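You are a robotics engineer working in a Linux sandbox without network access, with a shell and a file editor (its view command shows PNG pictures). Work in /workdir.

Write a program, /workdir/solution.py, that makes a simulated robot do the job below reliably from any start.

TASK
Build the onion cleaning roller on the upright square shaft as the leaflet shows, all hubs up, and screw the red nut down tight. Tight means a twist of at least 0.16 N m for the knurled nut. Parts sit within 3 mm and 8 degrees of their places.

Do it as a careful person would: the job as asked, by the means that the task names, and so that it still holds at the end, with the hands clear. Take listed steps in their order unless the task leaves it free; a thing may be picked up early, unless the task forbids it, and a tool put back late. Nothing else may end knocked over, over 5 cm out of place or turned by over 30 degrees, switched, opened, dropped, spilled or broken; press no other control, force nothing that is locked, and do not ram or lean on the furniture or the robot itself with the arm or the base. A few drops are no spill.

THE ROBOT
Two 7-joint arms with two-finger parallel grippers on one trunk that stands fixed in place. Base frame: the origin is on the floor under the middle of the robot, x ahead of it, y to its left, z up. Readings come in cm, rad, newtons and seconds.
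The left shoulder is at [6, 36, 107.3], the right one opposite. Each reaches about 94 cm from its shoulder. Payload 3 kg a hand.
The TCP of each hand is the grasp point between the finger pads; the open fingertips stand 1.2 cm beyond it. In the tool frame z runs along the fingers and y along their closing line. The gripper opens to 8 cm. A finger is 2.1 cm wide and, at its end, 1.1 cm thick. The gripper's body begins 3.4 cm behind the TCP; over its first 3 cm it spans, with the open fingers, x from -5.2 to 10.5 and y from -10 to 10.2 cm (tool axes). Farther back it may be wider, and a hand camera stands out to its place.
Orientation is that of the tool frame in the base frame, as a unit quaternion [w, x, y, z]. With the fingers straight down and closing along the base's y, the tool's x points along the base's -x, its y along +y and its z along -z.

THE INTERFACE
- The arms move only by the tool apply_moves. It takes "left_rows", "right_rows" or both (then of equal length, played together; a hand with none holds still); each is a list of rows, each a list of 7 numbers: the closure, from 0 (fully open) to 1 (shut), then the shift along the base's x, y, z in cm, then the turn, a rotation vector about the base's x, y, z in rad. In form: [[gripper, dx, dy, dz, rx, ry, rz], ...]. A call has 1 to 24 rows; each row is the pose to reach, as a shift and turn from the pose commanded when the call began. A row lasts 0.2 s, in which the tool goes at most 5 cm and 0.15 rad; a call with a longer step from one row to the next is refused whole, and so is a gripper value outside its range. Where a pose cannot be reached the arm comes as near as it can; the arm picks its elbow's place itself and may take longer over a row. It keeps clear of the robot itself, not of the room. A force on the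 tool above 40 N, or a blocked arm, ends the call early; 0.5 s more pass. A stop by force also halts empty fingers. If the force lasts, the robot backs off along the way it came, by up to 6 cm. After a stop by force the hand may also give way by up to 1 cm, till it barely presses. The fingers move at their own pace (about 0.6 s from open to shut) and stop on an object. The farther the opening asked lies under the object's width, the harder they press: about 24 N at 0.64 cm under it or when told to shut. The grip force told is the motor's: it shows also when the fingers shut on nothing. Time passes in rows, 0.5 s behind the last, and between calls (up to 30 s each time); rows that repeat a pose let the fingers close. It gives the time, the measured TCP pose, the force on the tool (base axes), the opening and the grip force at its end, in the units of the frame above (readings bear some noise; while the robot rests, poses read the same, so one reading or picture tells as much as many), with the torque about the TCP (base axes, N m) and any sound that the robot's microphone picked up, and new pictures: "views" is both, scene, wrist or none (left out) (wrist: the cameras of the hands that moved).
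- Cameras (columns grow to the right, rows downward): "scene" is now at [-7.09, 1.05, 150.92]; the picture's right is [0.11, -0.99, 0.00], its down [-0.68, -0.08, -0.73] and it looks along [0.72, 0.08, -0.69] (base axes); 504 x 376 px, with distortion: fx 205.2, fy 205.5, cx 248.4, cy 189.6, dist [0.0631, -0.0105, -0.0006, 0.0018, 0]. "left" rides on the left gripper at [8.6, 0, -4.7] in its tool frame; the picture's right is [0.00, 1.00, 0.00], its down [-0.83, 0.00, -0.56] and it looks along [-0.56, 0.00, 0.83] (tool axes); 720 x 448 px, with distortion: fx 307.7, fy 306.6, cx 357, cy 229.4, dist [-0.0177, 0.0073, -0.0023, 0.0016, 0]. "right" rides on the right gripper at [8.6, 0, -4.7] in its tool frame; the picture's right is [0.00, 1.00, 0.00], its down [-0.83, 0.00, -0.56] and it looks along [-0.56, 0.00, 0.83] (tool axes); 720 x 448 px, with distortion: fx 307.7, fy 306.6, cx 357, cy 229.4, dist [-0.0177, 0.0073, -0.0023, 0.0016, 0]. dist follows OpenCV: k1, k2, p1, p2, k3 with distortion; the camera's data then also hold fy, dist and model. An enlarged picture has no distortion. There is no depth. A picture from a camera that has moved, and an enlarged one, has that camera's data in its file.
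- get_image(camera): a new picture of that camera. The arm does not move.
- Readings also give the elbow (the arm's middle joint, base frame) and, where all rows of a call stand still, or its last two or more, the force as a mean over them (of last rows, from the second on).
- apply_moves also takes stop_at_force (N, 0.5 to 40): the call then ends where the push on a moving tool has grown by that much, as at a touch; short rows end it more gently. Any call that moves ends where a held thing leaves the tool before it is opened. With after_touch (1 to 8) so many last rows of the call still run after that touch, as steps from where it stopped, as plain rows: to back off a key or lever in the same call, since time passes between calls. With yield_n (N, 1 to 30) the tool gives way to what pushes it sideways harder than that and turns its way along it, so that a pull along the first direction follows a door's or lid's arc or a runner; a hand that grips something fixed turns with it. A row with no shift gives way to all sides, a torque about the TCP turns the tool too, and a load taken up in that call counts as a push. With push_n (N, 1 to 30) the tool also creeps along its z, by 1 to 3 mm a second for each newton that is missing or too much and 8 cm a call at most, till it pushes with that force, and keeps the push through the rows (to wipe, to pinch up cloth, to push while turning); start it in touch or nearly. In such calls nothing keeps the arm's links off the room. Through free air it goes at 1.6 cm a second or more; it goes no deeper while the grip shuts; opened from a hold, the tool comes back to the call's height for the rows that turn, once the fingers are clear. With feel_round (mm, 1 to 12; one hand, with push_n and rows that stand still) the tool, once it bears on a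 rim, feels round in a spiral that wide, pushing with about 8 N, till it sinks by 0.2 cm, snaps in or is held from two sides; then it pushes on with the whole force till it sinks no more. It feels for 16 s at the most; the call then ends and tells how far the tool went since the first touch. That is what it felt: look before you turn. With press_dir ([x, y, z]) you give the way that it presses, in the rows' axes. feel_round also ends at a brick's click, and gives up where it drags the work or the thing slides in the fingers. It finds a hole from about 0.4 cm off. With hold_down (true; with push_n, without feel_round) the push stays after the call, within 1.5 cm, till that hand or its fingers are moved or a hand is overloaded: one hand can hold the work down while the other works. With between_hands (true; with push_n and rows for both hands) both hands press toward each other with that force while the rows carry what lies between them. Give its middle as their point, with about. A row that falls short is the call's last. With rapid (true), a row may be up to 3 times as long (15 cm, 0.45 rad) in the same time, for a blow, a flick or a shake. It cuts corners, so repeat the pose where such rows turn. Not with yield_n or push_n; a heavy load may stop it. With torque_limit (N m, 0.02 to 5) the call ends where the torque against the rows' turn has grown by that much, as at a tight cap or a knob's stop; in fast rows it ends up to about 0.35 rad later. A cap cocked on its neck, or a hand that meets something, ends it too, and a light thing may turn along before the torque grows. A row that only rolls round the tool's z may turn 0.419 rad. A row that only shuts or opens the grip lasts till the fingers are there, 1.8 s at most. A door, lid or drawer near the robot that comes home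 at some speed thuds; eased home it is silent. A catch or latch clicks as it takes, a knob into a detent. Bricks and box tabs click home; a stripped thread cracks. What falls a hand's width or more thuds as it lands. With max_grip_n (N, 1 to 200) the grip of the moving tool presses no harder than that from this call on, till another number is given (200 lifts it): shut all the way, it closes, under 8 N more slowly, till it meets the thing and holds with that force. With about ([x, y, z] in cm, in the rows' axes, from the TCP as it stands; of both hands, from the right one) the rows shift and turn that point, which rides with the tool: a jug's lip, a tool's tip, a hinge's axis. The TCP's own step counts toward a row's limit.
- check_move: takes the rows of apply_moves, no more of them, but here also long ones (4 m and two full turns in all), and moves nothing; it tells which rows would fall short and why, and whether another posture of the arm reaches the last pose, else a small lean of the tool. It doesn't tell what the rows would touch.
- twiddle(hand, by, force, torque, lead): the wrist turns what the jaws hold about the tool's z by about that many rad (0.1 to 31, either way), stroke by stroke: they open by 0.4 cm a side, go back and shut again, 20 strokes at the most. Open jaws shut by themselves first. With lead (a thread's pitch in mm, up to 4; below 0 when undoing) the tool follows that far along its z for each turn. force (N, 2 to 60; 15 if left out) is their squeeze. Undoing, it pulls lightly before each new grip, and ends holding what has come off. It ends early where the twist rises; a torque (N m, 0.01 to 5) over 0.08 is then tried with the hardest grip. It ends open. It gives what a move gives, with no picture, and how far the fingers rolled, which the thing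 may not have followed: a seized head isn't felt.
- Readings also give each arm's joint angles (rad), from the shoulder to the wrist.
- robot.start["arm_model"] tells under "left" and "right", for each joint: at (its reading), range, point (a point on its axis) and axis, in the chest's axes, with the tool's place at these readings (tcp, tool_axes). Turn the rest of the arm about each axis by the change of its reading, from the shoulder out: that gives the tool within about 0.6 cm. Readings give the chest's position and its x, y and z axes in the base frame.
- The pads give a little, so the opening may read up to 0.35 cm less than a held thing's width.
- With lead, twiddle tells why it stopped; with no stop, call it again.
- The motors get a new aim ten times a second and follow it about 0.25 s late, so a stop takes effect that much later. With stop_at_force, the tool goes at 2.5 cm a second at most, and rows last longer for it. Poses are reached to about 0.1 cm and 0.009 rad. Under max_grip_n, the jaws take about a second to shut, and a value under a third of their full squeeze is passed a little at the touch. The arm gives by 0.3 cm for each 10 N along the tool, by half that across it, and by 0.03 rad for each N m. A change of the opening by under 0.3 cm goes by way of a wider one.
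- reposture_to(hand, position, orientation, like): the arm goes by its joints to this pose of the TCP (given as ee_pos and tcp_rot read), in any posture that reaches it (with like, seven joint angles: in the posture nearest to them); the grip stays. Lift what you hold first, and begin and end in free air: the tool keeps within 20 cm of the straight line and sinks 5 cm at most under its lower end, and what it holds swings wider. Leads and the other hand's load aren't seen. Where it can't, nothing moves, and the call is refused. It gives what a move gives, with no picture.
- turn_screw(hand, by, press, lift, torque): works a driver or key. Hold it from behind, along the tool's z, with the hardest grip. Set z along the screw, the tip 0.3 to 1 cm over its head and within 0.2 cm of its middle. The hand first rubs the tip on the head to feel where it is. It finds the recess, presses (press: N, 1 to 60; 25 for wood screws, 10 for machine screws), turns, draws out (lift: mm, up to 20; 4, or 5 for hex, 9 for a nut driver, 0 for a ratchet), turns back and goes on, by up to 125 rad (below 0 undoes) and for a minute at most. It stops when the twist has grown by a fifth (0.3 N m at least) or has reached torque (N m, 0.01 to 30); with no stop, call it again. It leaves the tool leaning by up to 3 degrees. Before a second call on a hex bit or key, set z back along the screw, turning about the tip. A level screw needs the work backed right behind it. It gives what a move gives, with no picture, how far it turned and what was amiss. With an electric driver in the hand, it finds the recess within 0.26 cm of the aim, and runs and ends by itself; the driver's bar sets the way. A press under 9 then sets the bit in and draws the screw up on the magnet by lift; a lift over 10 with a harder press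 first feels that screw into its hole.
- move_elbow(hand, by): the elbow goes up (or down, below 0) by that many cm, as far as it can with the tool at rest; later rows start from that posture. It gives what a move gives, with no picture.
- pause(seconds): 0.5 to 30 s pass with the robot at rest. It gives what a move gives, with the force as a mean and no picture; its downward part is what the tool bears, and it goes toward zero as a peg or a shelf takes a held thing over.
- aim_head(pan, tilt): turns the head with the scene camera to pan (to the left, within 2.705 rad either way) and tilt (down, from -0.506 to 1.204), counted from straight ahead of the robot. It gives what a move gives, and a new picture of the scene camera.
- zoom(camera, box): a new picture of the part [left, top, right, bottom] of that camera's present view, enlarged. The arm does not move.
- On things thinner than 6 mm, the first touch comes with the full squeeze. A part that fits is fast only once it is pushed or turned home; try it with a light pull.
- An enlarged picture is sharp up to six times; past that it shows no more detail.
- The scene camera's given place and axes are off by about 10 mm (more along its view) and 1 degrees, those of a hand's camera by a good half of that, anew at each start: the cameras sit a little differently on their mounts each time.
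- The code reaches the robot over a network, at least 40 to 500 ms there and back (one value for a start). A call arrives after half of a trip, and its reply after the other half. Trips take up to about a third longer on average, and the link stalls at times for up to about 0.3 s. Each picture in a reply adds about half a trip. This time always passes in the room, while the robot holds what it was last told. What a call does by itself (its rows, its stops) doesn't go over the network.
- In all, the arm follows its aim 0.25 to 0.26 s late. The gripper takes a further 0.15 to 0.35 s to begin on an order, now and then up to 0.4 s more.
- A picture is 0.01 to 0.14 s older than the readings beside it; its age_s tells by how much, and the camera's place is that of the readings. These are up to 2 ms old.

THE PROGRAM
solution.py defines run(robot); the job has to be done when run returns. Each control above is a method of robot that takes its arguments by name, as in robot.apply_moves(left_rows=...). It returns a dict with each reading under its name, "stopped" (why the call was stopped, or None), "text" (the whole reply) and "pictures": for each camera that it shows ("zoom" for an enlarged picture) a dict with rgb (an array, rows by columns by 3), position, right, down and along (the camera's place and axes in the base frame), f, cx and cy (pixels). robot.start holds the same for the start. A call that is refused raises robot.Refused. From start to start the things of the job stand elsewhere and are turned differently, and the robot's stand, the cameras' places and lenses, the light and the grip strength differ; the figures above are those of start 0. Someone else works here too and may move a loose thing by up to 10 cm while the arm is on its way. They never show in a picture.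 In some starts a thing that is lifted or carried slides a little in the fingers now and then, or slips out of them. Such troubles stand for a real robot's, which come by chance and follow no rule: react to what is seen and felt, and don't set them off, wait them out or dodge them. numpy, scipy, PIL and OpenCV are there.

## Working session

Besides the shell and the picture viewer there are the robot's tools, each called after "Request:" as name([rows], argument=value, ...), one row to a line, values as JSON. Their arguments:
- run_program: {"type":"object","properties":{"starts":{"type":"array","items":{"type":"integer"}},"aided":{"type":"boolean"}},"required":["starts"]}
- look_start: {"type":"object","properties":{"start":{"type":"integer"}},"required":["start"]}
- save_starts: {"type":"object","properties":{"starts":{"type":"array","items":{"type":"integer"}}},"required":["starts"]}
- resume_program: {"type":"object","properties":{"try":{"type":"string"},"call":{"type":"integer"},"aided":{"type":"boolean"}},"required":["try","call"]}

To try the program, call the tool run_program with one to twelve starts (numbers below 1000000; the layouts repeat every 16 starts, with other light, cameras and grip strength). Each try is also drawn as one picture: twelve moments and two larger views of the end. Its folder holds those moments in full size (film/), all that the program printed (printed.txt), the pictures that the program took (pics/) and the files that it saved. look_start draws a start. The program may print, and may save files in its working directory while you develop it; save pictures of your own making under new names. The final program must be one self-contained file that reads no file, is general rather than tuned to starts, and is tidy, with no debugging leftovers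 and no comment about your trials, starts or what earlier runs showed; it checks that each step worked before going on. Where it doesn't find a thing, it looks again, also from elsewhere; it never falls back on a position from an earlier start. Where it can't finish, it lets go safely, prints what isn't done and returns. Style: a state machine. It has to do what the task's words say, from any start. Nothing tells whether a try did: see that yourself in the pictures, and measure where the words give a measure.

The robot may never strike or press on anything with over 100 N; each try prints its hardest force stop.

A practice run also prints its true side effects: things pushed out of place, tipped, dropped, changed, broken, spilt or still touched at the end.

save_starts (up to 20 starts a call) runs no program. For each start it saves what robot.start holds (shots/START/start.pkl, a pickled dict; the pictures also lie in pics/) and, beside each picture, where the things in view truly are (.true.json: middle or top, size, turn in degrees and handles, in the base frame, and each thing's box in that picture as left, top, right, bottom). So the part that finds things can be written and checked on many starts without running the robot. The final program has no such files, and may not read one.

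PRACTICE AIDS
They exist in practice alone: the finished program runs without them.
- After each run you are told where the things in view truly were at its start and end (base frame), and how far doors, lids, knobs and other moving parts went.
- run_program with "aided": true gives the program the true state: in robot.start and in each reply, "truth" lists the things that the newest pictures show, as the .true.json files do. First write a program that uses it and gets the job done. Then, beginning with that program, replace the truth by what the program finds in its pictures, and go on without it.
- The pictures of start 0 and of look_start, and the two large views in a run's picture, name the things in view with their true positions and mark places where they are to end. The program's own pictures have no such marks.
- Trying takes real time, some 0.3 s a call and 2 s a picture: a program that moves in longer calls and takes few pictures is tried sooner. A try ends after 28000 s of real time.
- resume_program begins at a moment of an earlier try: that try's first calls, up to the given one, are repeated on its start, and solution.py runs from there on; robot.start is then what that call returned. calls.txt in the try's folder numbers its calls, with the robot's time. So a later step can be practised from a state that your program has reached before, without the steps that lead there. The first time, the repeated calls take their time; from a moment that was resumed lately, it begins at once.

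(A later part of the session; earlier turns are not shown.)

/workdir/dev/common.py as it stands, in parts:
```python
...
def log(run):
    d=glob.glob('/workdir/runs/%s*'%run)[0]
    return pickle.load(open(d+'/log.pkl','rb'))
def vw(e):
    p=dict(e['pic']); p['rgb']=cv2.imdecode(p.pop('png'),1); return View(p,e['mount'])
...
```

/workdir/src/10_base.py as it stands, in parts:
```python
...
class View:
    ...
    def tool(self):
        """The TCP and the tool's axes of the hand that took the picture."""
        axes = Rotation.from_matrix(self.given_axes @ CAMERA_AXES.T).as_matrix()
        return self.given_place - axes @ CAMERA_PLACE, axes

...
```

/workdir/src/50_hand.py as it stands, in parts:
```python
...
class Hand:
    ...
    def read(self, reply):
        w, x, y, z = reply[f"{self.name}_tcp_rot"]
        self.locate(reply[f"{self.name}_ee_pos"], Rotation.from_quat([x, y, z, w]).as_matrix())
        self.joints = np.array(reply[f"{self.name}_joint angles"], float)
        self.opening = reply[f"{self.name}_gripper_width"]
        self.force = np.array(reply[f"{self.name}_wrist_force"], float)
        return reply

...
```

```bash
cd /workdir && grep -n -v "^.\{12\}   *\(move\|plan\)" runs/010_start1/log.txt | cut -c1-220 | grep -v "parts \[" | head -220
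```

```text
1:   0    0.0 FIND_SHAFT 0 ball bearing
2:   0    0.0   find_plate [67.  4. 76.] 2.1
3:   0    0.0   find_board [86.    2.5  75.    0.03] 6.1
7:   3   13.0   screws 4
8:   3   13.0   calibrate (array([-0.,  0.,  0., -0., -0., -0.]), array([67.47,  4.27, 75.81]), -0.0011132955083037045, 0.018204351259640816) 0.0
11:   5   16.8   screws 4
12:   5   16.8   calibrate (array([-0.3 ,  0.22,  0.12, -0.  , -0.  ,  0.  ]), array([67.65,  3.94, 75.78]), -0.005057530869979076, 0.014303039160222398) 0.1
15:   7   20.1   screws 0
18:   9   23.8   screws 3
19:   9   23.8   calibrate (array([-0.3 , -0.06,  0.55, -0.  , -0.  , -0.  ]), array([67.56,  4.01, 75.27]), -0.000924809195040712, 0.02750118340444771) 0.1
22:  11   28.6   screws 4
23:  11   28.6   calibrate (array([-0.3 , -0.07,  0.55, -0.  , -0.  , -0.  ]), array([67.56,  4.01, 75.27]), -0.0009453629590402353, 0.02937463812469332) 0.1
26:  13   32.4   screws 4
27:  13   32.4   calibrate (array([-0.3 , -0.09,  0.57, -0.  , -0.  , -0.  ]), array([67.56,  4.01, 75.23]), -0.0010341134841898557, 0.04915453318590528) 0.1
30:  15   35.8   screws 4
31:  15   35.8   calibrate (array([-0.3 , -0.1 ,  0.56, -0.  , -0.  , -0.  ]), array([67.55,  4.01, 75.24]), -0.00116657884386241, 0.05121415233994071) 0.1
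32:  15   35.8 SURVEY 0 ball bearing
42:  22   53.0   screws 4
43:  22   53.0   calibrate (array([-0., -0., -0., -0.,  0.,  0.]), array([67.32,  3.4 , 74.99]), 7.635093014912057e-05, 0.04156469863875145) 0.0
46:  24   56.5   screws 0
49:  26   58.5   screws 2
52:  28   60.8   screws 0
55:  30   63.4   screws 4
56:  30   63.4   calibrate (array([ 0.27,  0.42,  0.25, -0.  ,  0.  , -0.01]), array([67.42,  4.  , 74.92]), 0.007232407729848103, 0.030808349511809753) 0.1
59:  32   67.6   screws 2
63:  35   75.1   screws 4
64:  35   75.1   calibrate (array([ 0.41,  0.77, -0.04,  0.  , -0.  ,  0.  ]), array([67.53,  4.07, 75.33]), -0.003555594848771534, 0.03863770531192188) 0.1
68:  38   82.2   screws 4
69:  38   82.2   calibrate (array([ 0.37,  0.72,  0.02,  0.  , -0.  ,  0.  ]), array([67.51,  4.04, 75.23]), -0.0019570566983830875, 0.05311494634858889) 0.0
72:  40   85.1   screws 3
73:  40   85.1   calibrate (array([0.37, 0.71, 0.01, 0.  , 0.  , 0.  ]), array([67.5 ,  4.05, 75.24]), -0.001425847110440994, 0.0604423558192792) 0.1
76:  42   88.0   screws 0
80:  45   95.2   screws 4
81:  45   95.2   calibrate (array([0.36, 0.72, 0.01, 0.  , 0.  , 0.  ]), array([67.5 ,  4.05, 75.25]), -0.0013149839156980257, 0.051211261367734545) 0.1
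85:  47   99.0   find_board [86.75  3.   74.    0.  ] 1.2
86:  47   99.0 APPROACH 0 ball bearing
90:  49  106.0   fit ball bearing place [69.83 -9.82 74.  ] moved [-0.02  0.06  0.  ] turn [0. 0. 0.] score 0.77 1.3
91:  49  106.0 GRIP 0 ball bearing
96:  53  113.7 CARRY 0 ball bearing
99:  54  115.2 SURVEY 0 ball bearing
110:  61  132.0   find_board [87.    3.   73.99 -0.01] 1.5
111:  61  132.0 APPROACH 0 ball bearing
116:  64  143.6   fit ball bearing place [69.81 -9.92 74.  ] moved [-0.04 -0.02  0.  ] turn [0. 0. 0.] score 0.82 1.4
117:  64  143.6 GRIP 0 ball bearing
122:  68  152.7 CARRY 0 ball bearing
125:  69  154.2 SURVEY 0 ball bearing
137:  77  174.9   find_board [86.75  2.75 73.99  0.  ] 1.0
138:  77  174.9 APPROACH 0 ball bearing
144:  81  188.6   fit ball bearing place [69.85 -9.47 74.  ] moved [-0.05  0.07  0.  ] turn [0. 0. 0.] score 0.81 1.2
145:  81  188.6 GRIP 0 ball bearing
150:  85  196.4 CARRY 0 ball bearing
153:  87  200.5   fit ball bearing place [ 67.67   3.9  100.86] moved [0.11 0.03 0.03] turn [ 0.48 -2.14 -0.  ] score 0.64 1.2
155:  87  200.5 THREAD 0 ball bearing
161:  92  210.7 CHECK 0 ball bearing
163:  94  212.5   fit ball bearing place [67.44  4.06 76.58] moved [-0.06  0.01  0.18] turn [0. 0. 0.] score 0.58 1.5
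164:  94  212.5   colour [1.]
165:  94  212.5 APPROACH 1 end flange
170:  97  221.7   fit end flange place [78.52 -4.97 74.  ] moved [-0.23  0.06  0.  ] turn [  0.     0.   -21.62] score 0.65 1.5
171:  97  221.7 APPROACH 1 end flange
175:  99  225.6   fit end flange place [78.53 -4.97 74.  ] moved [-0.3   0.01  0.  ] turn [  0.     0.   -22.12] score 0.65 1.4
176:  99  225.6 GRIP 1 end flange
181: 103  234.2 CARRY 1 end flange
184: 105  238.3   fit end flange place [ 67.39   3.87 100.67] moved [-0.1  -0.03 -0.16] turn [0.26 1.09 0.53] score 0.42 1.5
186: 105  238.3 THREAD 1 end flange
191: 109  247.8 CHECK 1 end flange
193: 111  249.6   fit end flange place [67.56  4.08 77.8 ] moved [0.06 0.03 0.2 ] turn [ 0.    0.   -1.34] score 0.42 1.5
194: 111  249.6   colour [0.94]
195: 111  249.6 APPROACH 2 blue star
201: 115  263.4   fit blue star place [73.88 17.11 73.99] moved [0.07 0.09 0.  ] turn [0.  0.  8.5] score 0.72 2.3
202: 115  263.4 GRIP 2 blue star
207: 119  272.5 CARRY 2 blue star
210: 121  276.6   fit blue star place [ 67.61   3.91 100.65] moved [ 0.12 -0.03 -0.05] turn [-0.27  0.3  -0.9 ] score 0.46 2.1
212: 121  276.6 THREAD 2 blue star
217: 125  287.0 CHECK 2 blue star
219: 127  288.7   fit blue star place [67.54  4.05 78.97] moved [-0.02  0.04  0.08] turn [0.   0.   0.06] score 0.56 1.8
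220: 127  288.7   colour [1.]
221: 127  288.7 APPROACH 3 white spacer
226: 130  299.3   fit white spacer place [63.68 -7.54 74.  ] moved [0.23 0.2  0.  ] turn [0. 0. 0.] score 0.82 0.9
227: 130  299.3 GRIP 3 white spacer
232: 134  307.2 CARRY 3 white spacer
235: 136  311.3   fit white spacer place [ 67.63   4.43 100.84] moved [ 0.08  0.07 -0.11] turn [-0.24  0.52  0.  ] score 0.49 0.9
237: 136  311.3 THREAD 3 white spacer
242: 140  320.4 CHECK 3 white spacer
244: 142  322.2   fit white spacer place [67.44  4.02 80.92] moved [-0.06 -0.03  0.22] turn [0. 0. 0.] score 0.61 0.7
245: 142  322.2   colour [1.]
246: 142  322.2 APPROACH 4 yellow star
251: 145  330.8   fit yellow star place [61.65 32.51 73.99] moved [ 0.07 -0.    0.  ] turn [ 0.  0. 15.] score 0.74 1.9
252: 145  330.8 GRIP 4 yellow star
257: 149  339.9 CARRY 4 yellow star
260: 151  344.7   fit yellow star place [ 67.54   3.96 100.32] moved [-0.15  0.02 -0.6 ] turn [-0.51  0.36 -2.36] score 0.39 1.4
262: 151  344.7 CARRY 4 yellow star
265: 153  347.7   fit yellow star place [ 67.82   3.89 100.72] moved [ 0.29 -0.06 -0.2 ] turn [-0.64 -0.35 -1.2 ] score 0.49 1.4
267: 153  347.7 THREAD 4 yellow star
272: 157  358.3 CHECK 4 yellow star
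274: 159  360.0   fit yellow star place [67.49  4.06 81.82] moved [-0.06  0.04  0.02] turn [ 0.    0.   -0.11] score 0.66 1.4
275: 159  360.0   colour [1.]
276: 159  360.0 APPROACH 5 white spacer
281: 162  369.6   fit white spacer place [ 62.17 -14.75  74.  ] moved [0.22 0.18 0.  ] turn [0. 0. 0.] score 0.81 1.0
282: 162  369.6 GRIP 5 white spacer
287: 166  377.6 CARRY 5 white spacer
290: 168  382.0   fit white spacer place [ 67.61   4.25 100.75] moved [ 0.09  0.13 -0.32] turn [ 0.25  0.45 -0.  ] score 0.42 1.0
292: 168  382.0 THREAD 5 white spacer
297: 172  390.5 CHECK 5 white spacer
299: 174  392.3   fit white spacer place [67.44  3.99 83.86] moved [-0.06 -0.06  0.26] turn [0. 0. 0.] score 0.57 0.8
300: 174  392.3   colour [1.]
301: 174  392.3 APPROACH 6 blue star
306: 177  401.2   fit blue star place [61.83 18.73 73.99] moved [0.1  0.02 0.  ] turn [0.   0.   8.75] score 0.71 1.6
307: 177  401.2 GRIP 6 blue star
312: 181  409.9 CARRY 6 blue star
315: 183  414.0   fit blue star place [ 67.72   3.93 100.72] moved [-0.12  0.07 -0.17] turn [ 0.14  0.25 -0.04] score 0.47 1.7
317: 183  414.0 THREAD 6 blue star
322: 187  424.0 CHECK 6 blue star
324: 189  425.8   fit blue star place [67.54  4.04 84.75] moved [-0.02  0.03  0.06] turn [0.   0.   0.28] score 0.57 1.5
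325: 189  425.8   colour [1.]
326: 189  425.8 APPROACH 7 white spacer
331: 192  435.2   fit white spacer place [ 59.6  -20.77  74.  ] moved [0.19 0.02 0.  ] turn [0. 0. 0.] score 0.79 0.9
332: 192  435.2 GRIP 7 white spacer
337: 196  442.7 CARRY 7 white spacer
340: 198  447.5   fit white spacer place [ 67.64   4.35 100.7 ] moved [ 0.3   0.17 -0.2 ] turn [ 0.19  0.5  -0.  ] score 0.51 0.8
342: 198  447.5 THREAD 7 white spacer
347: 202  456.0 CHECK 7 white spacer
349: 204  457.8   fit white spacer place [67.44  4.01 86.17] moved [-0.06 -0.04 -0.33] turn [0. 0. 0.] score 0.57 0.9
350: 204  457.8   colour [1.]
351: 204  457.8 APPROACH 8 yellow star
357: 208  469.5   fit yellow star place [85.97 35.35 73.99] moved [-0.06 -0.01  0.  ] turn [ 0.    0.   11.77] score 0.79 1.8
358: 208  469.5 GRIP 8 yellow star
363: 212  478.2 CARRY 8 yellow star
366: 214  483.3   fit yellow star place [ 67.72   3.91 100.7 ] moved [-0.07 -0.08 -0.05] turn [-0.08  0.19  0.01] score 0.48 1.5
368: 214  483.3 THREAD 8 yellow star
373: 218  492.9 CHECK 8 yellow star
375: 220  494.6   fit yellow star place [67.55  4.   87.6 ] moved [ 0.   -0.02  0.  ] turn [0.   0.   0.49] score 0.53 1.7
376: 220  494.6   colour [1.]
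377: 220  494.6 APPROACH 9 white spacer
382: 223  505.7   fit white spacer place [ 62.84 -26.8   74.  ] moved [ 0.14 -0.01  0.  ] turn [0. 0. 0.] score 0.79 0.8
383: 223  505.7 GRIP 9 white spacer
388: 227  513.6 CARRY 9 white spacer
391: 229  518.5   fit white spacer place [ 67.44   4.29 100.39] moved [ 0.04  0.04 -0.48] turn [-0.03  0.65 -0.  ] score 0.46 0.8
393: 229  518.5 CARRY 9 white spacer
396: 231  521.0   fit white spacer place [ 67.59   3.97 100.91] moved [ 0.02  0.02 -0.01] turn [ 0.6  -0.12  0.01] score 0.47 0.8
398: 231  521.0 THREAD 9 white spacer
403: 235  529.5 CHECK 9 white spacer
405: 237  531.3   fit white spacer place [67.44  4.02 89.19] moved [-0.06 -0.03 -0.21] turn [0. 0. 0.] score 0.56 0.7
406: 237  531.3   colour [1.]
407: 237  531.3 APPROACH 10 blue star
412: 240  540.4 APPROACH 10 blue star
416: 242  542.6   fit blue star place [73.01 32.57 73.99] moved [0.18 0.06 0.  ] turn [0.   0.   9.51] score 0.69 1.8
417: 242  542.6 GRIP 10 blue star
422: 246  551.5 CARRY 10 blue star
425: 248  556.3   fit blue star place [ 67.47   4.   100.83] moved [ 0.04  0.03 -0.04] turn [ 0.57 -0.01 -0.71] score 0.44 1.5
427: 248  556.3 THREAD 10 blue star
432: 252  565.9 CHECK 10 blue star
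434: 254  567.6   fit blue star place [67.58  3.98 90.34] moved [ 0.03 -0.03 -0.15] turn [0.  0.  0.3] score 0.59 1.5
435: 254  567.6   colour [0.99]
436: 254  567.6 APPROACH 11 end flange
442: 258  579.9   fit end flange place [ 81.35 -14.62  74.  ] moved [-0.03 -0.04  0.  ] turn [0.   0.   9.17] score 0.68 1.7
443: 258  579.9 APPROACH 11 end flange
447: 260  584.0   fit end flange place [ 81.37 -14.61  74.  ] moved [0.03 0.   0.  ] turn [0.   0.   8.78] score 0.68 1.6
448: 260  584.0 GRIP 11 end flange
453: 264  592.1 CARRY 11 end flange
456: 266  596.6   fit end flange place [ 67.59   4.02 100.69] moved [ 0.03 -0.04 -0.26] turn [-1.34 -1.36  6.04] score 0.41 1.6
458: 266  596.6 CARRY 11 end flange
461: 268  599.9   fit end flange place [ 67.49   4.11 100.82] moved [-0.04  0.04 -0.03] turn [ 1.87  2.24 -1.53] score 0.40 1.6
463: 268  599.9 THREAD 11 end flange
468: 272  609.4 CHECK 11 end flange
470: 274  611.1   fit end flange place [67.52  3.99 92.33] moved [ 0.01 -0.06  0.04] turn [0.  0.  0.9] score 0.48 1.5
471: 274  611.1   colour [1.]
472: 274  611.1 APPROACH 12 ball bearing
476: 276  617.1   fit ball bearing place [ 69.96 -19.5   74.  ] moved [ 0.05 -0.07  0.  ] turn [0. 0. 0.] score 0.75 1.6
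477: 276  617.1 GRIP 12 ball bearing
482: 280  625.9 CARRY 12 ball bearing
485: 282  630.5   fit ball bearing place [ 67.41   4.14 101.  ] moved [ 0.01  0.01 -0.17] turn [ 1.21  0.36 -0.  ] score 0.56 1.4
487: 282  630.5 THREAD 12 ball bearing
492: 286  639.6 CHECK 12 ball bearing
494: 288  641.4   fit ball bearing place [67.5   3.99 93.46] moved [ 0.   -0.06 -0.14] turn [0. 0. 0.] score 0.60 1.3
495: 288  641.4   colour [1.]
496: 288  641.4 APPROACH 13 white spacer
500: 290  647.9   fit white spacer place [ 69.11 -28.55  74.  ] moved [0.11 0.19 0.  ] turn [0. 0. 0.] score 0.81 1.2
501: 290  647.9 GRIP 13 white spacer
506: 294  656.4 CARRY 13 white spacer
509: 296  661.5   fit white spacer place [ 67.37   4.17 100.56] moved [-0.08  0.19 -0.19] turn [ 0.17 -0.39 -0.  ] score 0.39 1.0
511: 296  661.5 THREAD 13 white spacer
516: 300  670.1 CHECK 13 white spacer
518: 302  671.8   fit white spacer place [67.52  3.99 94.67] moved [ 0.02 -0.06 -0.13] turn [0. 0. 0.] score 0.59 0.9
519: 302  671.8   colour [1.]
520: 302  671.8 APPROACH 14 drive pulley
524: 304  678.2   fit drive pulley place [ 89.93 -25.56  74.  ] moved [0.01 0.07 0.  ] turn [ 0.    0.   39.98] score 0.87 1.4
525: 304  678.2 GRIP 14 drive pulley
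530: 308  686.6 CARRY 14 drive pulley
533: 310  691.9   fit drive pulley place [ 67.56   4.17 100.88] moved [-0.12  0.01 -0.24] turn [-0.16 -0.03 -1.2 ] score 0.62 1.1
535: 310  691.9 THREAD 14 drive pulley
540: 314  699.5 CHECK 14 drive pulley
542: 316  701.0   fit drive pulley place [67.52  3.99 95.91] moved [ 0.02 -0.06  0.02] turn [0.   0.   1.32] score 0.80 1.0
543: 316  701.0   colour [1.]
544: 316  701.0 APPROACH 15 knurled nut
548: 318  706.7   fit knurled nut place [ 75.01 -25.6   74.  ] moved [ 0.   -0.01  0.  ] turn [0. 0. 0.] score 0.73 1.1
549: 318  706.7 GRIP 15 knurled nut
554: 322  715.0 CARRY 15 knurled nut
557: 324  719.9   fit knurled nut place [ 67.64   3.95 100.49] moved [-0.03  0.   -0.4 ] turn [0.23 0.21 0.  ] score 0.52 1.0
559: 324  719.9 SCREW 15 knurled nut
565: 330  801.6    twiddle {'hand': 'right', 'by': 31, 'lead': 1.25, 'torque': 0.26} None t: 801.6 | stops so far: 1, the hardest at 40 N | fingers rolled: 19.548 | strokes: 7
566: 331  866.3    twiddle {'hand': 'right', 'by': 31, 'lead': 1.25, 'torque': 0.26} None t: 866.3 | stops so far: 1, the hardest at 40 N | fingers rolled: 15.533 | strokes: 6
567: 332  919.9    twiddle {'hand': 'right', 'by': 31, 'lead': 1.25, 'torque': 0.26} the twist at the wrist rose to the torque asked for t: 919.9 | stops so far: 1, the hardest at 40 N | fingers rolled: 5.498 | strokes: 
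569: 333  920.6 CHECK 15 knurled nut
571: 335  922.2   fit knurled nut place [67.56  4.04 97.44] moved [ 0.06 -0.01 -0.06] turn [0. 0. 0.] score 0.67 0.9
572: 335  922.2   colour [1.]
```

View /workdir/runs/010_start1/film.png

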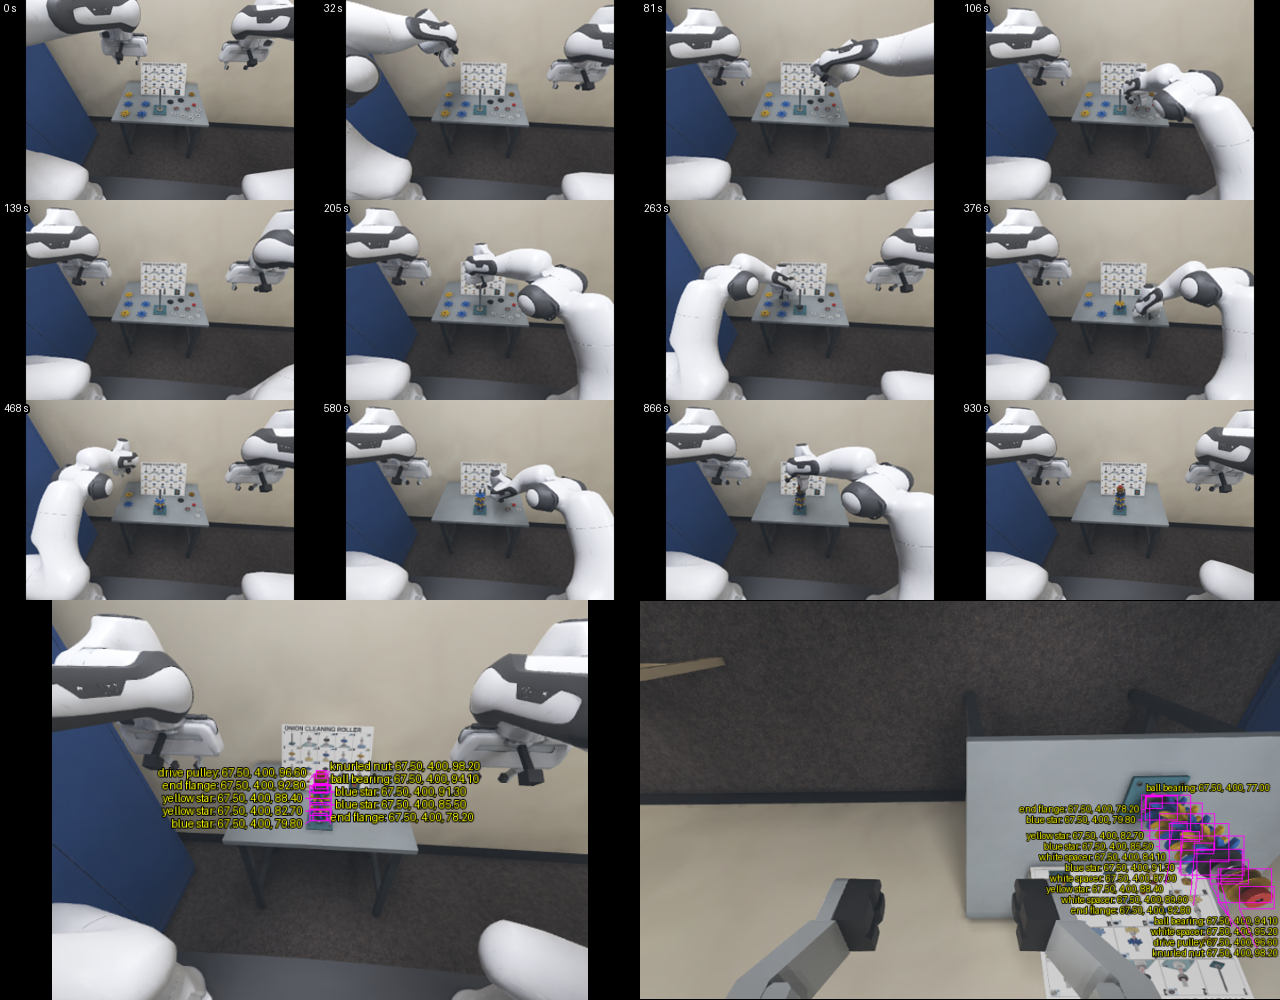

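```bash
cd /workdir && sed -n 52,160p runs/010_start1/log.txt | cut -c1-330 | grep -v "  parts"; grep -n "40 N\|force on" runs/010_start1/log.txt | cut -c1-300 | head
```

```text
  28   60.8   screws 0
  28   60.8    plan 29 / 68 (1.5, array([ 59.32,  -7.21, 109.76,   2.15,   0.17,   0.25]))
  29   63.4    move right 8 {} [59.27, -6.93, 109.47] F [0.3, -0.4, -0.4] w 8.04 q [ 0.24  0.29  0.39  1.64 -0.36  1.44 -1.47]  
  30   63.4   screws 4
  30   63.4   calibrate (array([ 0.27,  0.42,  0.25, -0.  ,  0.  , -0.01]), array([67.42,  4.  , 74.92]), 0.007232407729848103, 0.030808349511809753) 0.1
  30   63.4    plan 35 / 97 (1.5, array([ 62.51,   7.23, 108.72,   3.56,  -0.37,   0.03]))
  31   67.6    move right 15 {} [62.46, 7.13, 108.79] F [0.4, 0.1, -0.2] w 8.04 q [ 0.04  0.55  0.69  1.45  0.01  1.15 -2.92]  
  32   67.6   screws 2
  32   67.6    plan 44 / 105 (1.5, array([ 58.24,  -1.56, 108.65,   0.25,  -0.52,  -0.03]))
  33   73.0    move right 20 {} [59.2, 0.2, 108.75] F [-0.1, -0.2, 0.5] w 8.04 q [ 0.49  0.22  0.24  1.8  -0.61  1.08  0.09]  
  34   75.1    move right 8 {} [58.25, -1.59, 108.69] F [0.1, 0.7, -0.5] w 8.04 q [ 0.57  0.36  0.19  1.57 -0.54  1.48  0.61]  
  35   75.1   screws 4
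  35   75.1   calibrate (array([ 0.41,  0.77, -0.04,  0.  , -0.  ,  0.  ]), array([67.53,  4.07, 75.33]), -0.003555594848771534, 0.03863770531192188) 0.1
  35   75.1    plan 37 / 157 (1.5, array([ 61.65,  -9.35, 108.47,   3.09,  -0.54,   0.15]))
  36   80.6    move right 20 {} [61.44, -8.57, 108.5] F [0.9, 1.4, 0.0] w 8.04 q [ 0.26  0.02  0.17  2.15  0.56  0.56 -2.79]  
  37   82.2    move right 5 {} [61.75, -9.36, 108.56] F [0.3, 0.0, -0.5] w 8.04 q [ 0.23  0.05  0.15  2.09  0.64  0.72 -3.1 ]  
  38   82.2   screws 4
  38   82.2   calibrate (array([ 0.37,  0.72,  0.02,  0.  , -0.  ,  0.  ]), array([67.51,  4.04, 75.23]), -0.0019570566983830875, 0.05311494634858889) 0.0
  38   82.2    plan 49 / 142 (1.5, array([ 63.19,   3.44, 104.97,   2.5 ,  -0.46,   0.01]))
  39   85.1    move right 8 {} [63.15, 3.42, 104.92] F [-0.9, 0.9, 0.3] w 8.04 q [ 0.47  0.28  0.13  1.9   0.2   0.54 -2.06]  
  40   85.1   screws 3
  40   85.1   calibrate (array([0.37, 0.71, 0.01, 0.  , 0.  , 0.  ]), array([67.5 ,  4.05, 75.24]), -0.001425847110440994, 0.0604423558192792) 0.1
  40   85.1    plan 51 / 140 (1.44, array([ 65.33,   0.41, 106.58,   2.41,   0.27,  -0.11]))
  41   88.0    move right 9 {} [65.45, 0.41, 106.56] F [1.1, 0.4, 0.2] w 8.04 q [ 0.52  0.79  0.04  0.85 -0.    1.78 -1.84]  
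  42   88.0   screws 0
  42   88.0    plan 66 / 183 (1.31, array([ 66.25,   2.81, 105.01,  -0.84,   0.47,   0.2 ]))
  43   93.0    move right 20 {} [66.11, 2.24, 105.38] F [-0.4, 0.2, 0.0] w 8.04 q [ 0.64  0.45 -0.2   1.55  0.6   1.06  0.35]  
  44   95.2    move right 8 {} [66.24, 2.77, 105.06] F [-0.4, -0.1, -1.1] w 8.04 q [ 0.82  0.37 -0.32  1.77  0.65  0.69  0.89]  
  45   95.2   screws 4
  45   95.2   calibrate (array([0.36, 0.72, 0.01, 0.  , 0.  , 0.  ]), array([67.5 ,  4.05, 75.25]), -0.0013149839156980257, 0.051211261367734545) 0.1
  45   95.2    plan 58 / 150 (1.5, array([ 75.34, -21.26, 107.3 ,  -1.74,   0.  ,   0.6 ]))
  46   99.0    move right 12 {} [75.34, -21.45, 107.21] F [0.5, 0.4, 0.5] w 8.04 q [ 0.44  0.46 -0.45  1.55  0.87  1.18  1.43]  
  47   99.0   find_board [86.75  3.   74.    0.  ] 1.2
  47   99.0 APPROACH 0 ball bearing
  47   99.0    plan 67 / 245 (1.5, array([70.  , -9.88, 75.44, -1.14, -0.  ,  0.  ]))
  48  106.0    move right 17 {} [69.99, -9.67, 82.91] F [-0.3, -0.1, 0.1] w 5.6 q [ 0.74  0.8  -0.41  1.6   0.39  0.83  1.31]  
  49  106.0   fit ball bearing place [69.83 -9.82 74.  ] moved [-0.02  0.06  0.  ] turn [0. 0. 0.] score 0.77 1.3
  49  106.0 GRIP 0 ball bearing
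  50  109.2    move right 5 {} [69.9, -9.89, 77.76] F [0.0, -0.6, 1.0] w 5.6 q [ 0.71  0.89 -0.37  1.58  0.42  0.75  1.29]  
  51  111.3    move right 8 {'stop_at_force': 6} [69.87, -9.93, 75.2] F [0.2, -0.6, 2.2] w 5.6 q [ 0.69  0.94 -0.35  1.56  0.44  0.72  1.28]  
  52  112.3    move right 1 {} [69.92, -9.91, 75.32] F [-0.4, -0.4, 2.7] w 4.09 q [ 0.69  0.94 -0.35  1.56  0.43  0.72  1.28] stopped in row 1 (right hand): the force on the tool passed its limit at 40 N (the readings are from after the stop); the commanded pose is now the measured one 
  53  113.7    move right 4 {} [69.64, -9.87, 78.89] F [1.0, -0.1, -0.4] w 0.0 q [ 0.71  0.86 -0.37  1.6   0.41  0.77  1.29]  
  53  113.7 CARRY 0 ball bearing
  53  113.7    plan 14 / 19 (0.81, array([67.59,  3.97, 95.72, -0.75,  0.  , -0.  ]))
  54  115.2    move right 1 {} [69.64, -9.88, 78.88] F [-0.2, 0.4, 0.5] w 5.63 q [ 0.71  0.86 -0.37  1.6   0.41  0.77  1.29]  
  54  115.2 SURVEY 0 ball bearing
  54  115.2    plan 99 / 150 (1.5, array([ 66.1 , -27.46, 107.31,  -1.44,   0.  ,   0.6 ]))
  55  119.4    move right 16 {} [66.0, -27.47, 107.36] F [-0.9, 0.3, 0.2] w 7.99 q [ 0.41  0.26 -0.49  1.8   0.73  1.34  1.11]  
  57  124.2    move right 15 {} [44.11, -36.08, 116.37] F [0.9, -0.1, 0.0] w 7.99 q [ 0.53 -0.63 -0.43  2.37 -0.25  1.36  0.28]  
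  57  124.2    plan 100 / 150 (1.5, array([ 66.98,  35.36, 107.31,   1.24,   0.  ,   0.6 ]))
  58  127.7    move left 13 {} [67.05, 35.3, 107.31] F [-0.3, 0.7, 0.2] w 7.99 q [-0.12  0.36 -0.04  1.6   0.53  1.51  0.96]  
  59  127.7    plan 84 / 150 (1.5, array([ 68.21,   7.72, 107.31,   0.94,   0.  ,   0.6 ]))
  60  132.0    move left 10 {} [68.16, 7.59, 107.33] F [-0.6, -0.2, 0.3] w 7.99 q [0.17 0.57 0.14 1.29 0.49 1.51 1.15]  
  61  132.0   find_board [87.    3.   73.99 -0.01] 1.5
  61  132.0 APPROACH 0 ball bearing
  61  132.0    plan 102 / 245 (1.5, array([70.  , -9.9 , 75.44, -0.04, -0.  ,  0.  ]))
  62  139.0    move left 13 {} [43.87, 35.93, 116.53] F [-0.9, 0.3, 0.3] w 7.99 q [ 0.06 -0.57 -0.04  2.38 -0.03  1.33  0.06]  
  63  143.6    move right 20 {} [70.15, -10.03, 82.54] F [0.2, 0.7, -1.0] w 5.6 q [ 0.64  0.78 -0.3   1.6   0.29  0.81  0.26]  
  64  143.6   fit ball bearing place [69.81 -9.92 74.  ] moved [-0.04 -0.02  0.  ] turn [0. 0. 0.] score 0.82 1.4
  64  143.6 GRIP 0 ball bearing
  65  146.8    move right 5 {} [69.78, -9.7, 77.64] F [-0.7, 0.1, -0.2] w 5.6 q [ 0.62  0.87 -0.27  1.59  0.31  0.73  0.26]  
  66  149.0    move right 8 {'stop_at_force': 6} [69.69, -9.77, 75.23] F [0.0, 0.8, 0.1] w 5.6 q [ 0.61  0.91 -0.26  1.57  0.32  0.7   0.25]  
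  67  150.7    move right 1 {} [69.7, -9.78, 75.24] F [-1.0, 0.3, -0.9] w 4.05 q [ 0.61  0.91 -0.26  1.57  0.31  0.7   0.25]  
  68  152.7    move right 4 {} [69.86, -9.75, 78.72] F [-1.1, 0.2, 0.2] w 0.01 q [ 0.62  0.84 -0.27  1.59  0.3   0.74  0.26] stopped in row 4 (right hand): the held thing left the tool; the commanded pose is now the measured one 
  68  152.7 CARRY 0 ball bearing
  68  152.7    plan 14 / 18 (0.81, array([67.5 ,  4.05, 95.85,  0.35,  0.  ,  0.  ]))
  69  154.2    move right 1 {} [69.85, -9.75, 78.72] F [-0.1, -0.2, 0.5] w 5.59 q [ 0.62  0.84 -0.27  1.59  0.3   0.74  0.26]  
  69  154.2 SURVEY 0 ball bearing
  69  154.2    plan 29 / 150 (1.5, array([ 83.9 , -29.57, 107.31,  -1.84,   0.  ,   0.6 ]))
  70  159.1    move right 20 {} [81.08, -25.49, 106.63] F [-1.0, -0.5, 0.3] w 7.99 q [ 0.21  0.8  -0.35  0.96  0.73  1.52  1.35]  
  71  160.9    move right 6 {} [83.91, -29.49, 107.24] F [0.8, 0.4, 0.2] w 7.99 q [ 0.2   0.76 -0.41  1.07  0.9   1.34  1.53]  
  73  166.2    move right 18 {} [44.0, -36.13, 116.46] F [0.5, -0.2, 1.2] w 7.99 q [ 0.46 -0.61 -0.37  2.37 -0.21  1.36  0.24]  
  73  166.2    plan 30 / 150 (1.5, array([ 83.73,  28.8 , 107.31,  -2.06,   0.  ,   0.6 ]))
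  74  171.1    move left 20 {} [83.55, 28.79, 107.32] F [0.2, 0.0, 0.4] w 7.99 q [ 0.21  0.69  0.01  1.16 -0.63  1.2  -1.64]  
  75  171.1    plan 18 / 150 (1.5, array([ 81.46,   1.72, 107.31,  -2.66,  -0.  ,   0.6 ]))
  76  174.9    move left 10 {} [81.58, 1.58, 107.47] F [0.0, 0.2, 0.7] w 7.99 q [ 0.43  0.83  0.16  0.95 -0.69  1.11 -1.91]  
  77  174.9   find_board [86.75  2.75 73.99  0.  ] 1.0
  77  174.9 APPROACH 0 ball bearing
  77  174.9    plan 99 / 245 (1.5, array([70.05, -9.38, 75.44, -0.04, -0.  ,  0.  ]))
  78  182.6    move left 20 {} [45.47, 34.41, 115.78] F [0.3, 1.1, -0.3] w 7.99 q [ 0.1  -0.5  -0.05  2.34 -0.03  1.33 -0.03]  
  79  184.0    move left 4 {} [44.12, 36.19, 116.47] F [-0.2, -0.9, -0.7] w 7.99 q [ 0.07 -0.57 -0.06  2.38 -0.03  1.32  0.06]  
  80  188.6    move right 20 {} [69.99, -9.42, 82.63] F [0.4, -0.3, -0.2] w 5.62 q [ 0.59  0.77 -0.23  1.6   0.23  0.8   0.3 ]  
  81  188.6   fit ball bearing place [69.85 -9.47 74.  ] moved [-0.05  0.07  0.  ] turn [0. 0. 0.] score 0.81 1.2
  81  188.6 GRIP 0 ball bearing
  82  191.6    move right 5 {} [69.86, -9.52, 77.68] F [-0.5, 1.0, 0.1] w 5.62 q [ 0.58  0.86 -0.21  1.59  0.24  0.72  0.29]  
  83  193.8    move right 8 {'stop_at_force': 6} [69.91, -9.52, 75.28] F [0.3, 0.2, 0.0] w 5.62 q [ 0.57  0.91 -0.2   1.56  0.24  0.69  0.29]  
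  84  195.0    move right 1 {} [69.92, -9.52, 75.29] F [-0.3, 0.4, 0.1] w 4.03 q [ 0.57  0.91 -0.2   1.56  0.24  0.69  0.29]  
  85  196.4    move right 4 {} [69.79, -9.49, 78.88] F [0.0, 0.0, -1.2] w 4.03 q [ 0.58  0.83 -0.21  1.6   0.23  0.73  0.29]  
  85  196.4 CARRY 0 ball bearing
  85  196.4    plan 14 / 19 (0.81, array([67.5 ,  4.05, 95.85,  0.35,  0.  ,  0.  ]))
  86  200.5    move right 17 {} [67.59, 3.84, 102.3] F [-0.9, 1.0, -0.6] w 4.03 q [ 0.69  0.65 -0.17  1.26  0.11  1.24  0.17]  
  87  200.5   fit ball bearing place [ 67.67   3.9  100.86] moved [0.11 0.03 0.03] turn [ 0.48 -2.14 -0.  ] score 0.64 1.2
  87  200.5    plan 14 / 18 (0.72, array([67.45,  4.03, 95.82,  0.35,  0.01,  0.04]))
  87  200.5 THREAD 0 ball bearing
  88  203.2    move right 4 {} [67.52, 4.06, 101.15] F [-0.8, -0.1, -1.3] w 4.03 q [ 0.68  0.69 -0.16  1.21  0.12  1.29  0.16]  
  89  204.8    move right 5 {'stop_at_force': 6} [67.49, 4.17, 99.13] F [0.0, 0.6, -0.5] w 4.03 q [ 0.68  0.7  -0.16  1.24  0.12  1.25  0.16]  
  90  207.0    move right 14 {'stop_at_force': 8} [67.53, 4.12, 98.15] F [0.3, -0.2, 0.5] w 4.03 q [ 0.68  0.71 -0.15  1.26  0.12  1.22  0.17] stopped in row 8 (right hand): the force on the tool changed by as much as was asked; the commanded pose now lies on the row's line, as far along as the tool got 
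  91  209.5    move right 10 {'stop_at_force': 8} [67.5, 4.05, 96.04] F [0.7, -2.1, 0.6] w 4.03 q [ 0.68  0.72 -0.15  1.28  0.12  1.18  0.16]  
  92  210.7    move right 1 {} [67.49, 4.13, 96.03] F [-0.3, -0.3, -0.9] w 5.62 q [ 0.68  0.72 -0.15  1.29  0.12  1.17  0.16]  thud
94:  52  112.3    move right 1 {} [69.92, -9.91, 75.32] F [-0.4, -0.4, 2.7] w 4.09 q [ 0.69  0.94 -0.35  1.56  0.43  0.72  1.28] stopped in row 1 (right hand): the force on the tool passed its limit at 40 N (the readings are from after the stop); the commanded pose is now the measured one 
158:  90  207.0    move right 14 {'stop_at_force': 8} [67.53, 4.12, 98.15] F [0.3, -0.2, 0.5] w 4.03 q [ 0.68  0.71 -0.15  1.26  0.12  1.22  0.17] stopped in row 8 (right hand): the force on the tool changed by as much as was asked; the commanded pose now lies on the row's line, as far along as the 
561: 326  725.1    move right 20 {'stop_at_force': 3} [67.42, 4.25, 100.83] F [0.7, 0.0, 0.8] w 3.03 q [ 0.37  0.68  0.31  1.27 -0.21  1.23 -1.79] stopped in row 10 (right hand): the force on the tool changed by as much as was asked; the commanded pose now lies on the row's line, as far along as the
565: 330  801.6    twiddle {'hand': 'right', 'by': 31, 'lead': 1.25, 'torque': 0.26} None t: 801.6 | stops so far: 1, the hardest at 40 N | fingers rolled: 19.548 | strokes: 7
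566: 331  866.3    twiddle {'hand': 'right', 'by': 31, 'lead': 1.25, 'torque': 0.26} None t: 866.3 | stops so far: 1, the hardest at 40 N | fingers rolled: 15.533 | strokes: 6
567: 332  919.9    twiddle {'hand': 'right', 'by': 31, 'lead': 1.25, 'torque': 0.26} the twist at the wrist rose to the torque asked for t: 919.9 | stops so far: 1, the hardest at 40 N | fingers rolled: 5.498 | strokes: 6 | stopped: the twist at the wrist rose to the torque asked for
```

```bash
cd /workdir && cat > dev/t12.py <<'E'
exec(open('/workdir/dev/common.py').read())
import re
run=sys.argv[1]
L=log(run); txt=open(glob.glob('/workdir/runs/%s*'%run)[0]+'/log.txt').read().split('\n')
moves={}; plans={}
for l in txt:
    m=re.match(r'\s*(\d+)\s+[\d.]+\s+move (\w+) (\d+) \{.*?\} (\[.*?\])',l)
    if m: moves[int(m[1])]=(m[2],int(m[3]),np.array(eval(m[4])))
seen=set()
for e in L:
    if e['n'] in seen or e['n']-1 not in moves: continue
    seen.add(e['n'])
    v=vw(e); tcp,ax=v.tool(); h,n,p=moves[e['n']-1]
    print(e['n'],e['state'],h,n,'read',p,'cam-read',tcp-p, e['pic'].get('age_s'))
E
python3 dev/t12.py 010_start1 | head -70
```

```text
3 find_shaft left 10 read [ 70.72  15.81 110.75] cam-read [ 0.09 -0.03 -0.02] 0.022
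5 find_shaft left 13 read [ 56.6   -0.84 112.08] cam-read [0.05 0.01 0.  ] 0.042
7 find_shaft left 11 read [ 68.56   2.48 110.74] cam-read [-0.   -0.04 -0.04] 0.018
9 find_shaft left 13 read [ 67.26   9.51 111.84] cam-read [ 0.04 -0.02  0.  ] 0.021
11 find_shaft left 18 read [ 61.56  12.01 107.85] cam-read [ 0.06 -0.02  0.  ] 0.042
13 find_shaft left 12 read [ 70.64  20.72 117.84] cam-read [-0.01  0.03 -0.03] 0.035
15 find_shaft left 10 read [ 65.65  20.57 114.89] cam-read [ 0.07 -0.   -0.02] 0.028
17 survey left 9 read [ 74.53  20.67 107.41] cam-read [ 0.03 -0.04 -0.03] 0.04
19 survey left 9 read [ 72.66   0.92 107.22] cam-read [ 0.01 -0.03 -0.02] 0.037
22 survey right 15 read [ 63.55   3.53 109.54] cam-read [ 0.02  0.03 -0.01] 0.03
24 survey right 12 read [ 71.77   4.01 112.42] cam-read [-0.03  0.02 -0.  ] 0.03
26 survey right 5 read [ 70.83   9.31 109.13] cam-read [-0.    0.05  0.  ] 0.023
28 survey right 6 read [ 74.04   1.52 111.87] cam-read [-0.03  0.05  0.02] 0.02
30 survey right 8 read [ 59.27  -6.93 109.47] cam-read [-0.    0.06 -0.02] 0.045
32 survey right 15 read [ 62.46   7.13 108.79] cam-read [-0.01  0.01 -0.01] 0.042
35 survey right 8 read [ 58.25  -1.59 108.69] cam-read [-0.06  0.05 -0.01] 0.018
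38 survey right 5 read [ 61.75  -9.36 108.56] cam-read [-0.03 -0.04 -0.02] 0.044
40 survey right 8 read [ 63.15   3.42 104.92] cam-read [-0.04  0.02 -0.01] 0.022
42 survey right 9 read [ 65.45   0.41 106.56] cam-read [-0.    0.08  0.02] 0.024
45 survey right 8 read [ 66.24   2.77 105.06] cam-read [-0.03  0.02 -0.05] 0.033
47 survey right 12 read [ 75.34 -21.45 107.21] cam-read [-0.03  0.04 -0.04] 0.032
49 approach right 17 read [69.99 -9.67 82.91] cam-read [-0.04  0.05 -0.02] 0.034
56 survey right 16 read [ 66.   -27.47 107.36] cam-read [-0.01 -0.   -0.03] 0.024
59 survey left 13 read [ 67.05  35.3  107.31] cam-read [ 0.06  0.03 -0.02] 0.021
61 survey left 10 read [ 68.16   7.59 107.33] cam-read [ 0.06  0.03 -0.01] 0.019
64 approach right 20 read [ 70.15 -10.03  82.54] cam-read [-0.03  0.04 -0.01] 0.045
72 survey right 6 read [ 83.91 -29.49 107.24] cam-read [-0.02  0.03 -0.03] 0.038
75 survey left 20 read [ 83.55  28.79 107.32] cam-read [ 0.04 -0.02 -0.02] 0.045
77 survey left 10 read [ 81.58   1.58 107.47] cam-read [-0.   -0.01 -0.02] 0.039
81 approach right 20 read [69.99 -9.42 82.63] cam-read [-0.03  0.02 -0.  ] 0.042
87 carry right 17 read [ 67.59   3.84 102.3 ] cam-read [-0.03  0.02 -0.02] 0.029
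94 check right 6 read [ 67.48   4.08 105.34] cam-read [-0.05  0.03 -0.  ] 0.036
97 approach right 9 read [75.8  -4.94 82.78] cam-read [-0.02  0.08  0.  ] 0.015
99 approach right 5 read [77.02 -4.98 82.64] cam-read [-0.03  0.06  0.  ] 0.042
105 carry right 17 read [ 67.47   3.86 102.69] cam-read [-0.05  0.03  0.  ] 0.017
111 check right 6 read [ 67.43   3.88 105.59] cam-read [-0.04  0.05 -0.  ] 0.026
115 approach left 20 read [74.18 17.18 83.33] cam-read [ 0.05 -0.    0.01] 0.02
121 carry left 17 read [ 67.45   3.94 102.86] cam-read [ 0.04 -0.   -0.01] 0.039
127 check left 6 read [ 67.37   4.22 105.59] cam-read [ 0.05 -0.03 -0.  ] 0.02
130 approach right 20 read [63.96 -7.43 82.41] cam-read [-0.03  0.04  0.01] 0.038
136 carry right 17 read [ 67.55   4.34 102.41] cam-read [ 0.01  0.02 -0.01] 0.032
142 check right 6 read [ 67.55   3.75 105.19] cam-read [0.   0.05 0.02] 0.027
145 approach left 16 read [61.81 32.59 83.13] cam-read [ 0.03 -0.02  0.01] 0.045
151 carry left 21 read [ 67.63   3.96 103.1 ] cam-read [ 0.06 -0.02 -0.03] 0.025
153 carry left 4 read [ 67.63   3.95 103.67] cam-read [ 0.03 -0.04  0.01] 0.03
159 check left 6 read [ 67.29   4.15 105.21] cam-read [ 0.05 -0.01  0.02] 0.028
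162 approach right 18 read [ 61.83 -14.71  82.38] cam-read [-0.03  0.02 -0.  ] 0.041
168 carry right 18 read [ 67.53   4.1  102.52] cam-read [0.   0.02 0.  ] 0.035
174 check right 6 read [ 67.25   3.86 105.31] cam-read [0.01 0.03 0.  ] 0.03
177 approach left 17 read [61.91 19.08 83.12] cam-read [0.04 0.01 0.02] 0.022
183 carry left 17 read [ 67.77   3.89 103.04] cam-read [ 0.06 -0.02  0.  ] 0.027
189 check left 6 read [ 67.29   3.96 105.37] cam-read [ 0.02 -0.01 -0.02] 0.034
192 approach right 17 read [ 59.87 -20.68  82.46] cam-read [-0.02  0.03  0.  ] 0.043
198 carry right 20 read [ 67.37   4.13 102.34] cam-read [-0.03  0.06  0.01] 0.041
204 check right 6 read [ 67.33   3.77 105.48] cam-read [-0.04  0.04 -0.02] 0.032
208 approach left 7 read [85.1  34.17 83.24] cam-read [ 0.03 -0.01 -0.01] 0.032
214 carry left 22 read [ 67.72   3.98 103.08] cam-read [ 0.02 -0.02  0.01] 0.042
220 check left 6 read [ 67.55   4.1  105.66] cam-read [ 0.01 -0.03 -0.02] 0.038
223 approach right 16 read [ 62.48 -26.68  82.39] cam-read [-0.01  0.02  0.  ] 0.027
229 carry right 21 read [ 67.44   4.23 102.32] cam-read [-0.03  0.03  0.  ] 0.035
231 carry right 4 read [ 67.53   3.89 102.87] cam-read [-0.03  0.02 -0.02] 0.026
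237 check right 6 read [ 67.53   3.93 105.5 ] cam-read [-0.02  0.02  0.03] 0.02
240 approach left 18 read [70.6  32.36 83.12] cam-read [ 0.03 -0.01 -0.01] 0.019
242 approach left 4 read [72.81 32.46 83.18] cam-read [ 0.03 -0.02 -0.  ] 0.023
248 carry left 21 read [ 67.41   3.99 103.02] cam-read [ 0.03 -0.01  0.  ] 0.046
254 check left 6 read [ 67.65   4.21 105.21] cam-read [ 0.05 -0.02  0.  ] 0.049
258 approach right 9 read [ 79.19 -12.23  82.34] cam-read [-0.02  0.07  0.  ] 0.013
260 approach right 4 read [ 79.06 -12.9   82.43] cam-read [-0.02  0.05 -0.03] 0.024
266 carry right 19 read [ 67.47   4.15 102.95] cam-read [-0.01  0.03 -0.01] 0.015
268 carry right 4 read [ 67.51   4.1  103.14] cam-read [-0.05  0.07 -0.03] 0.021
```

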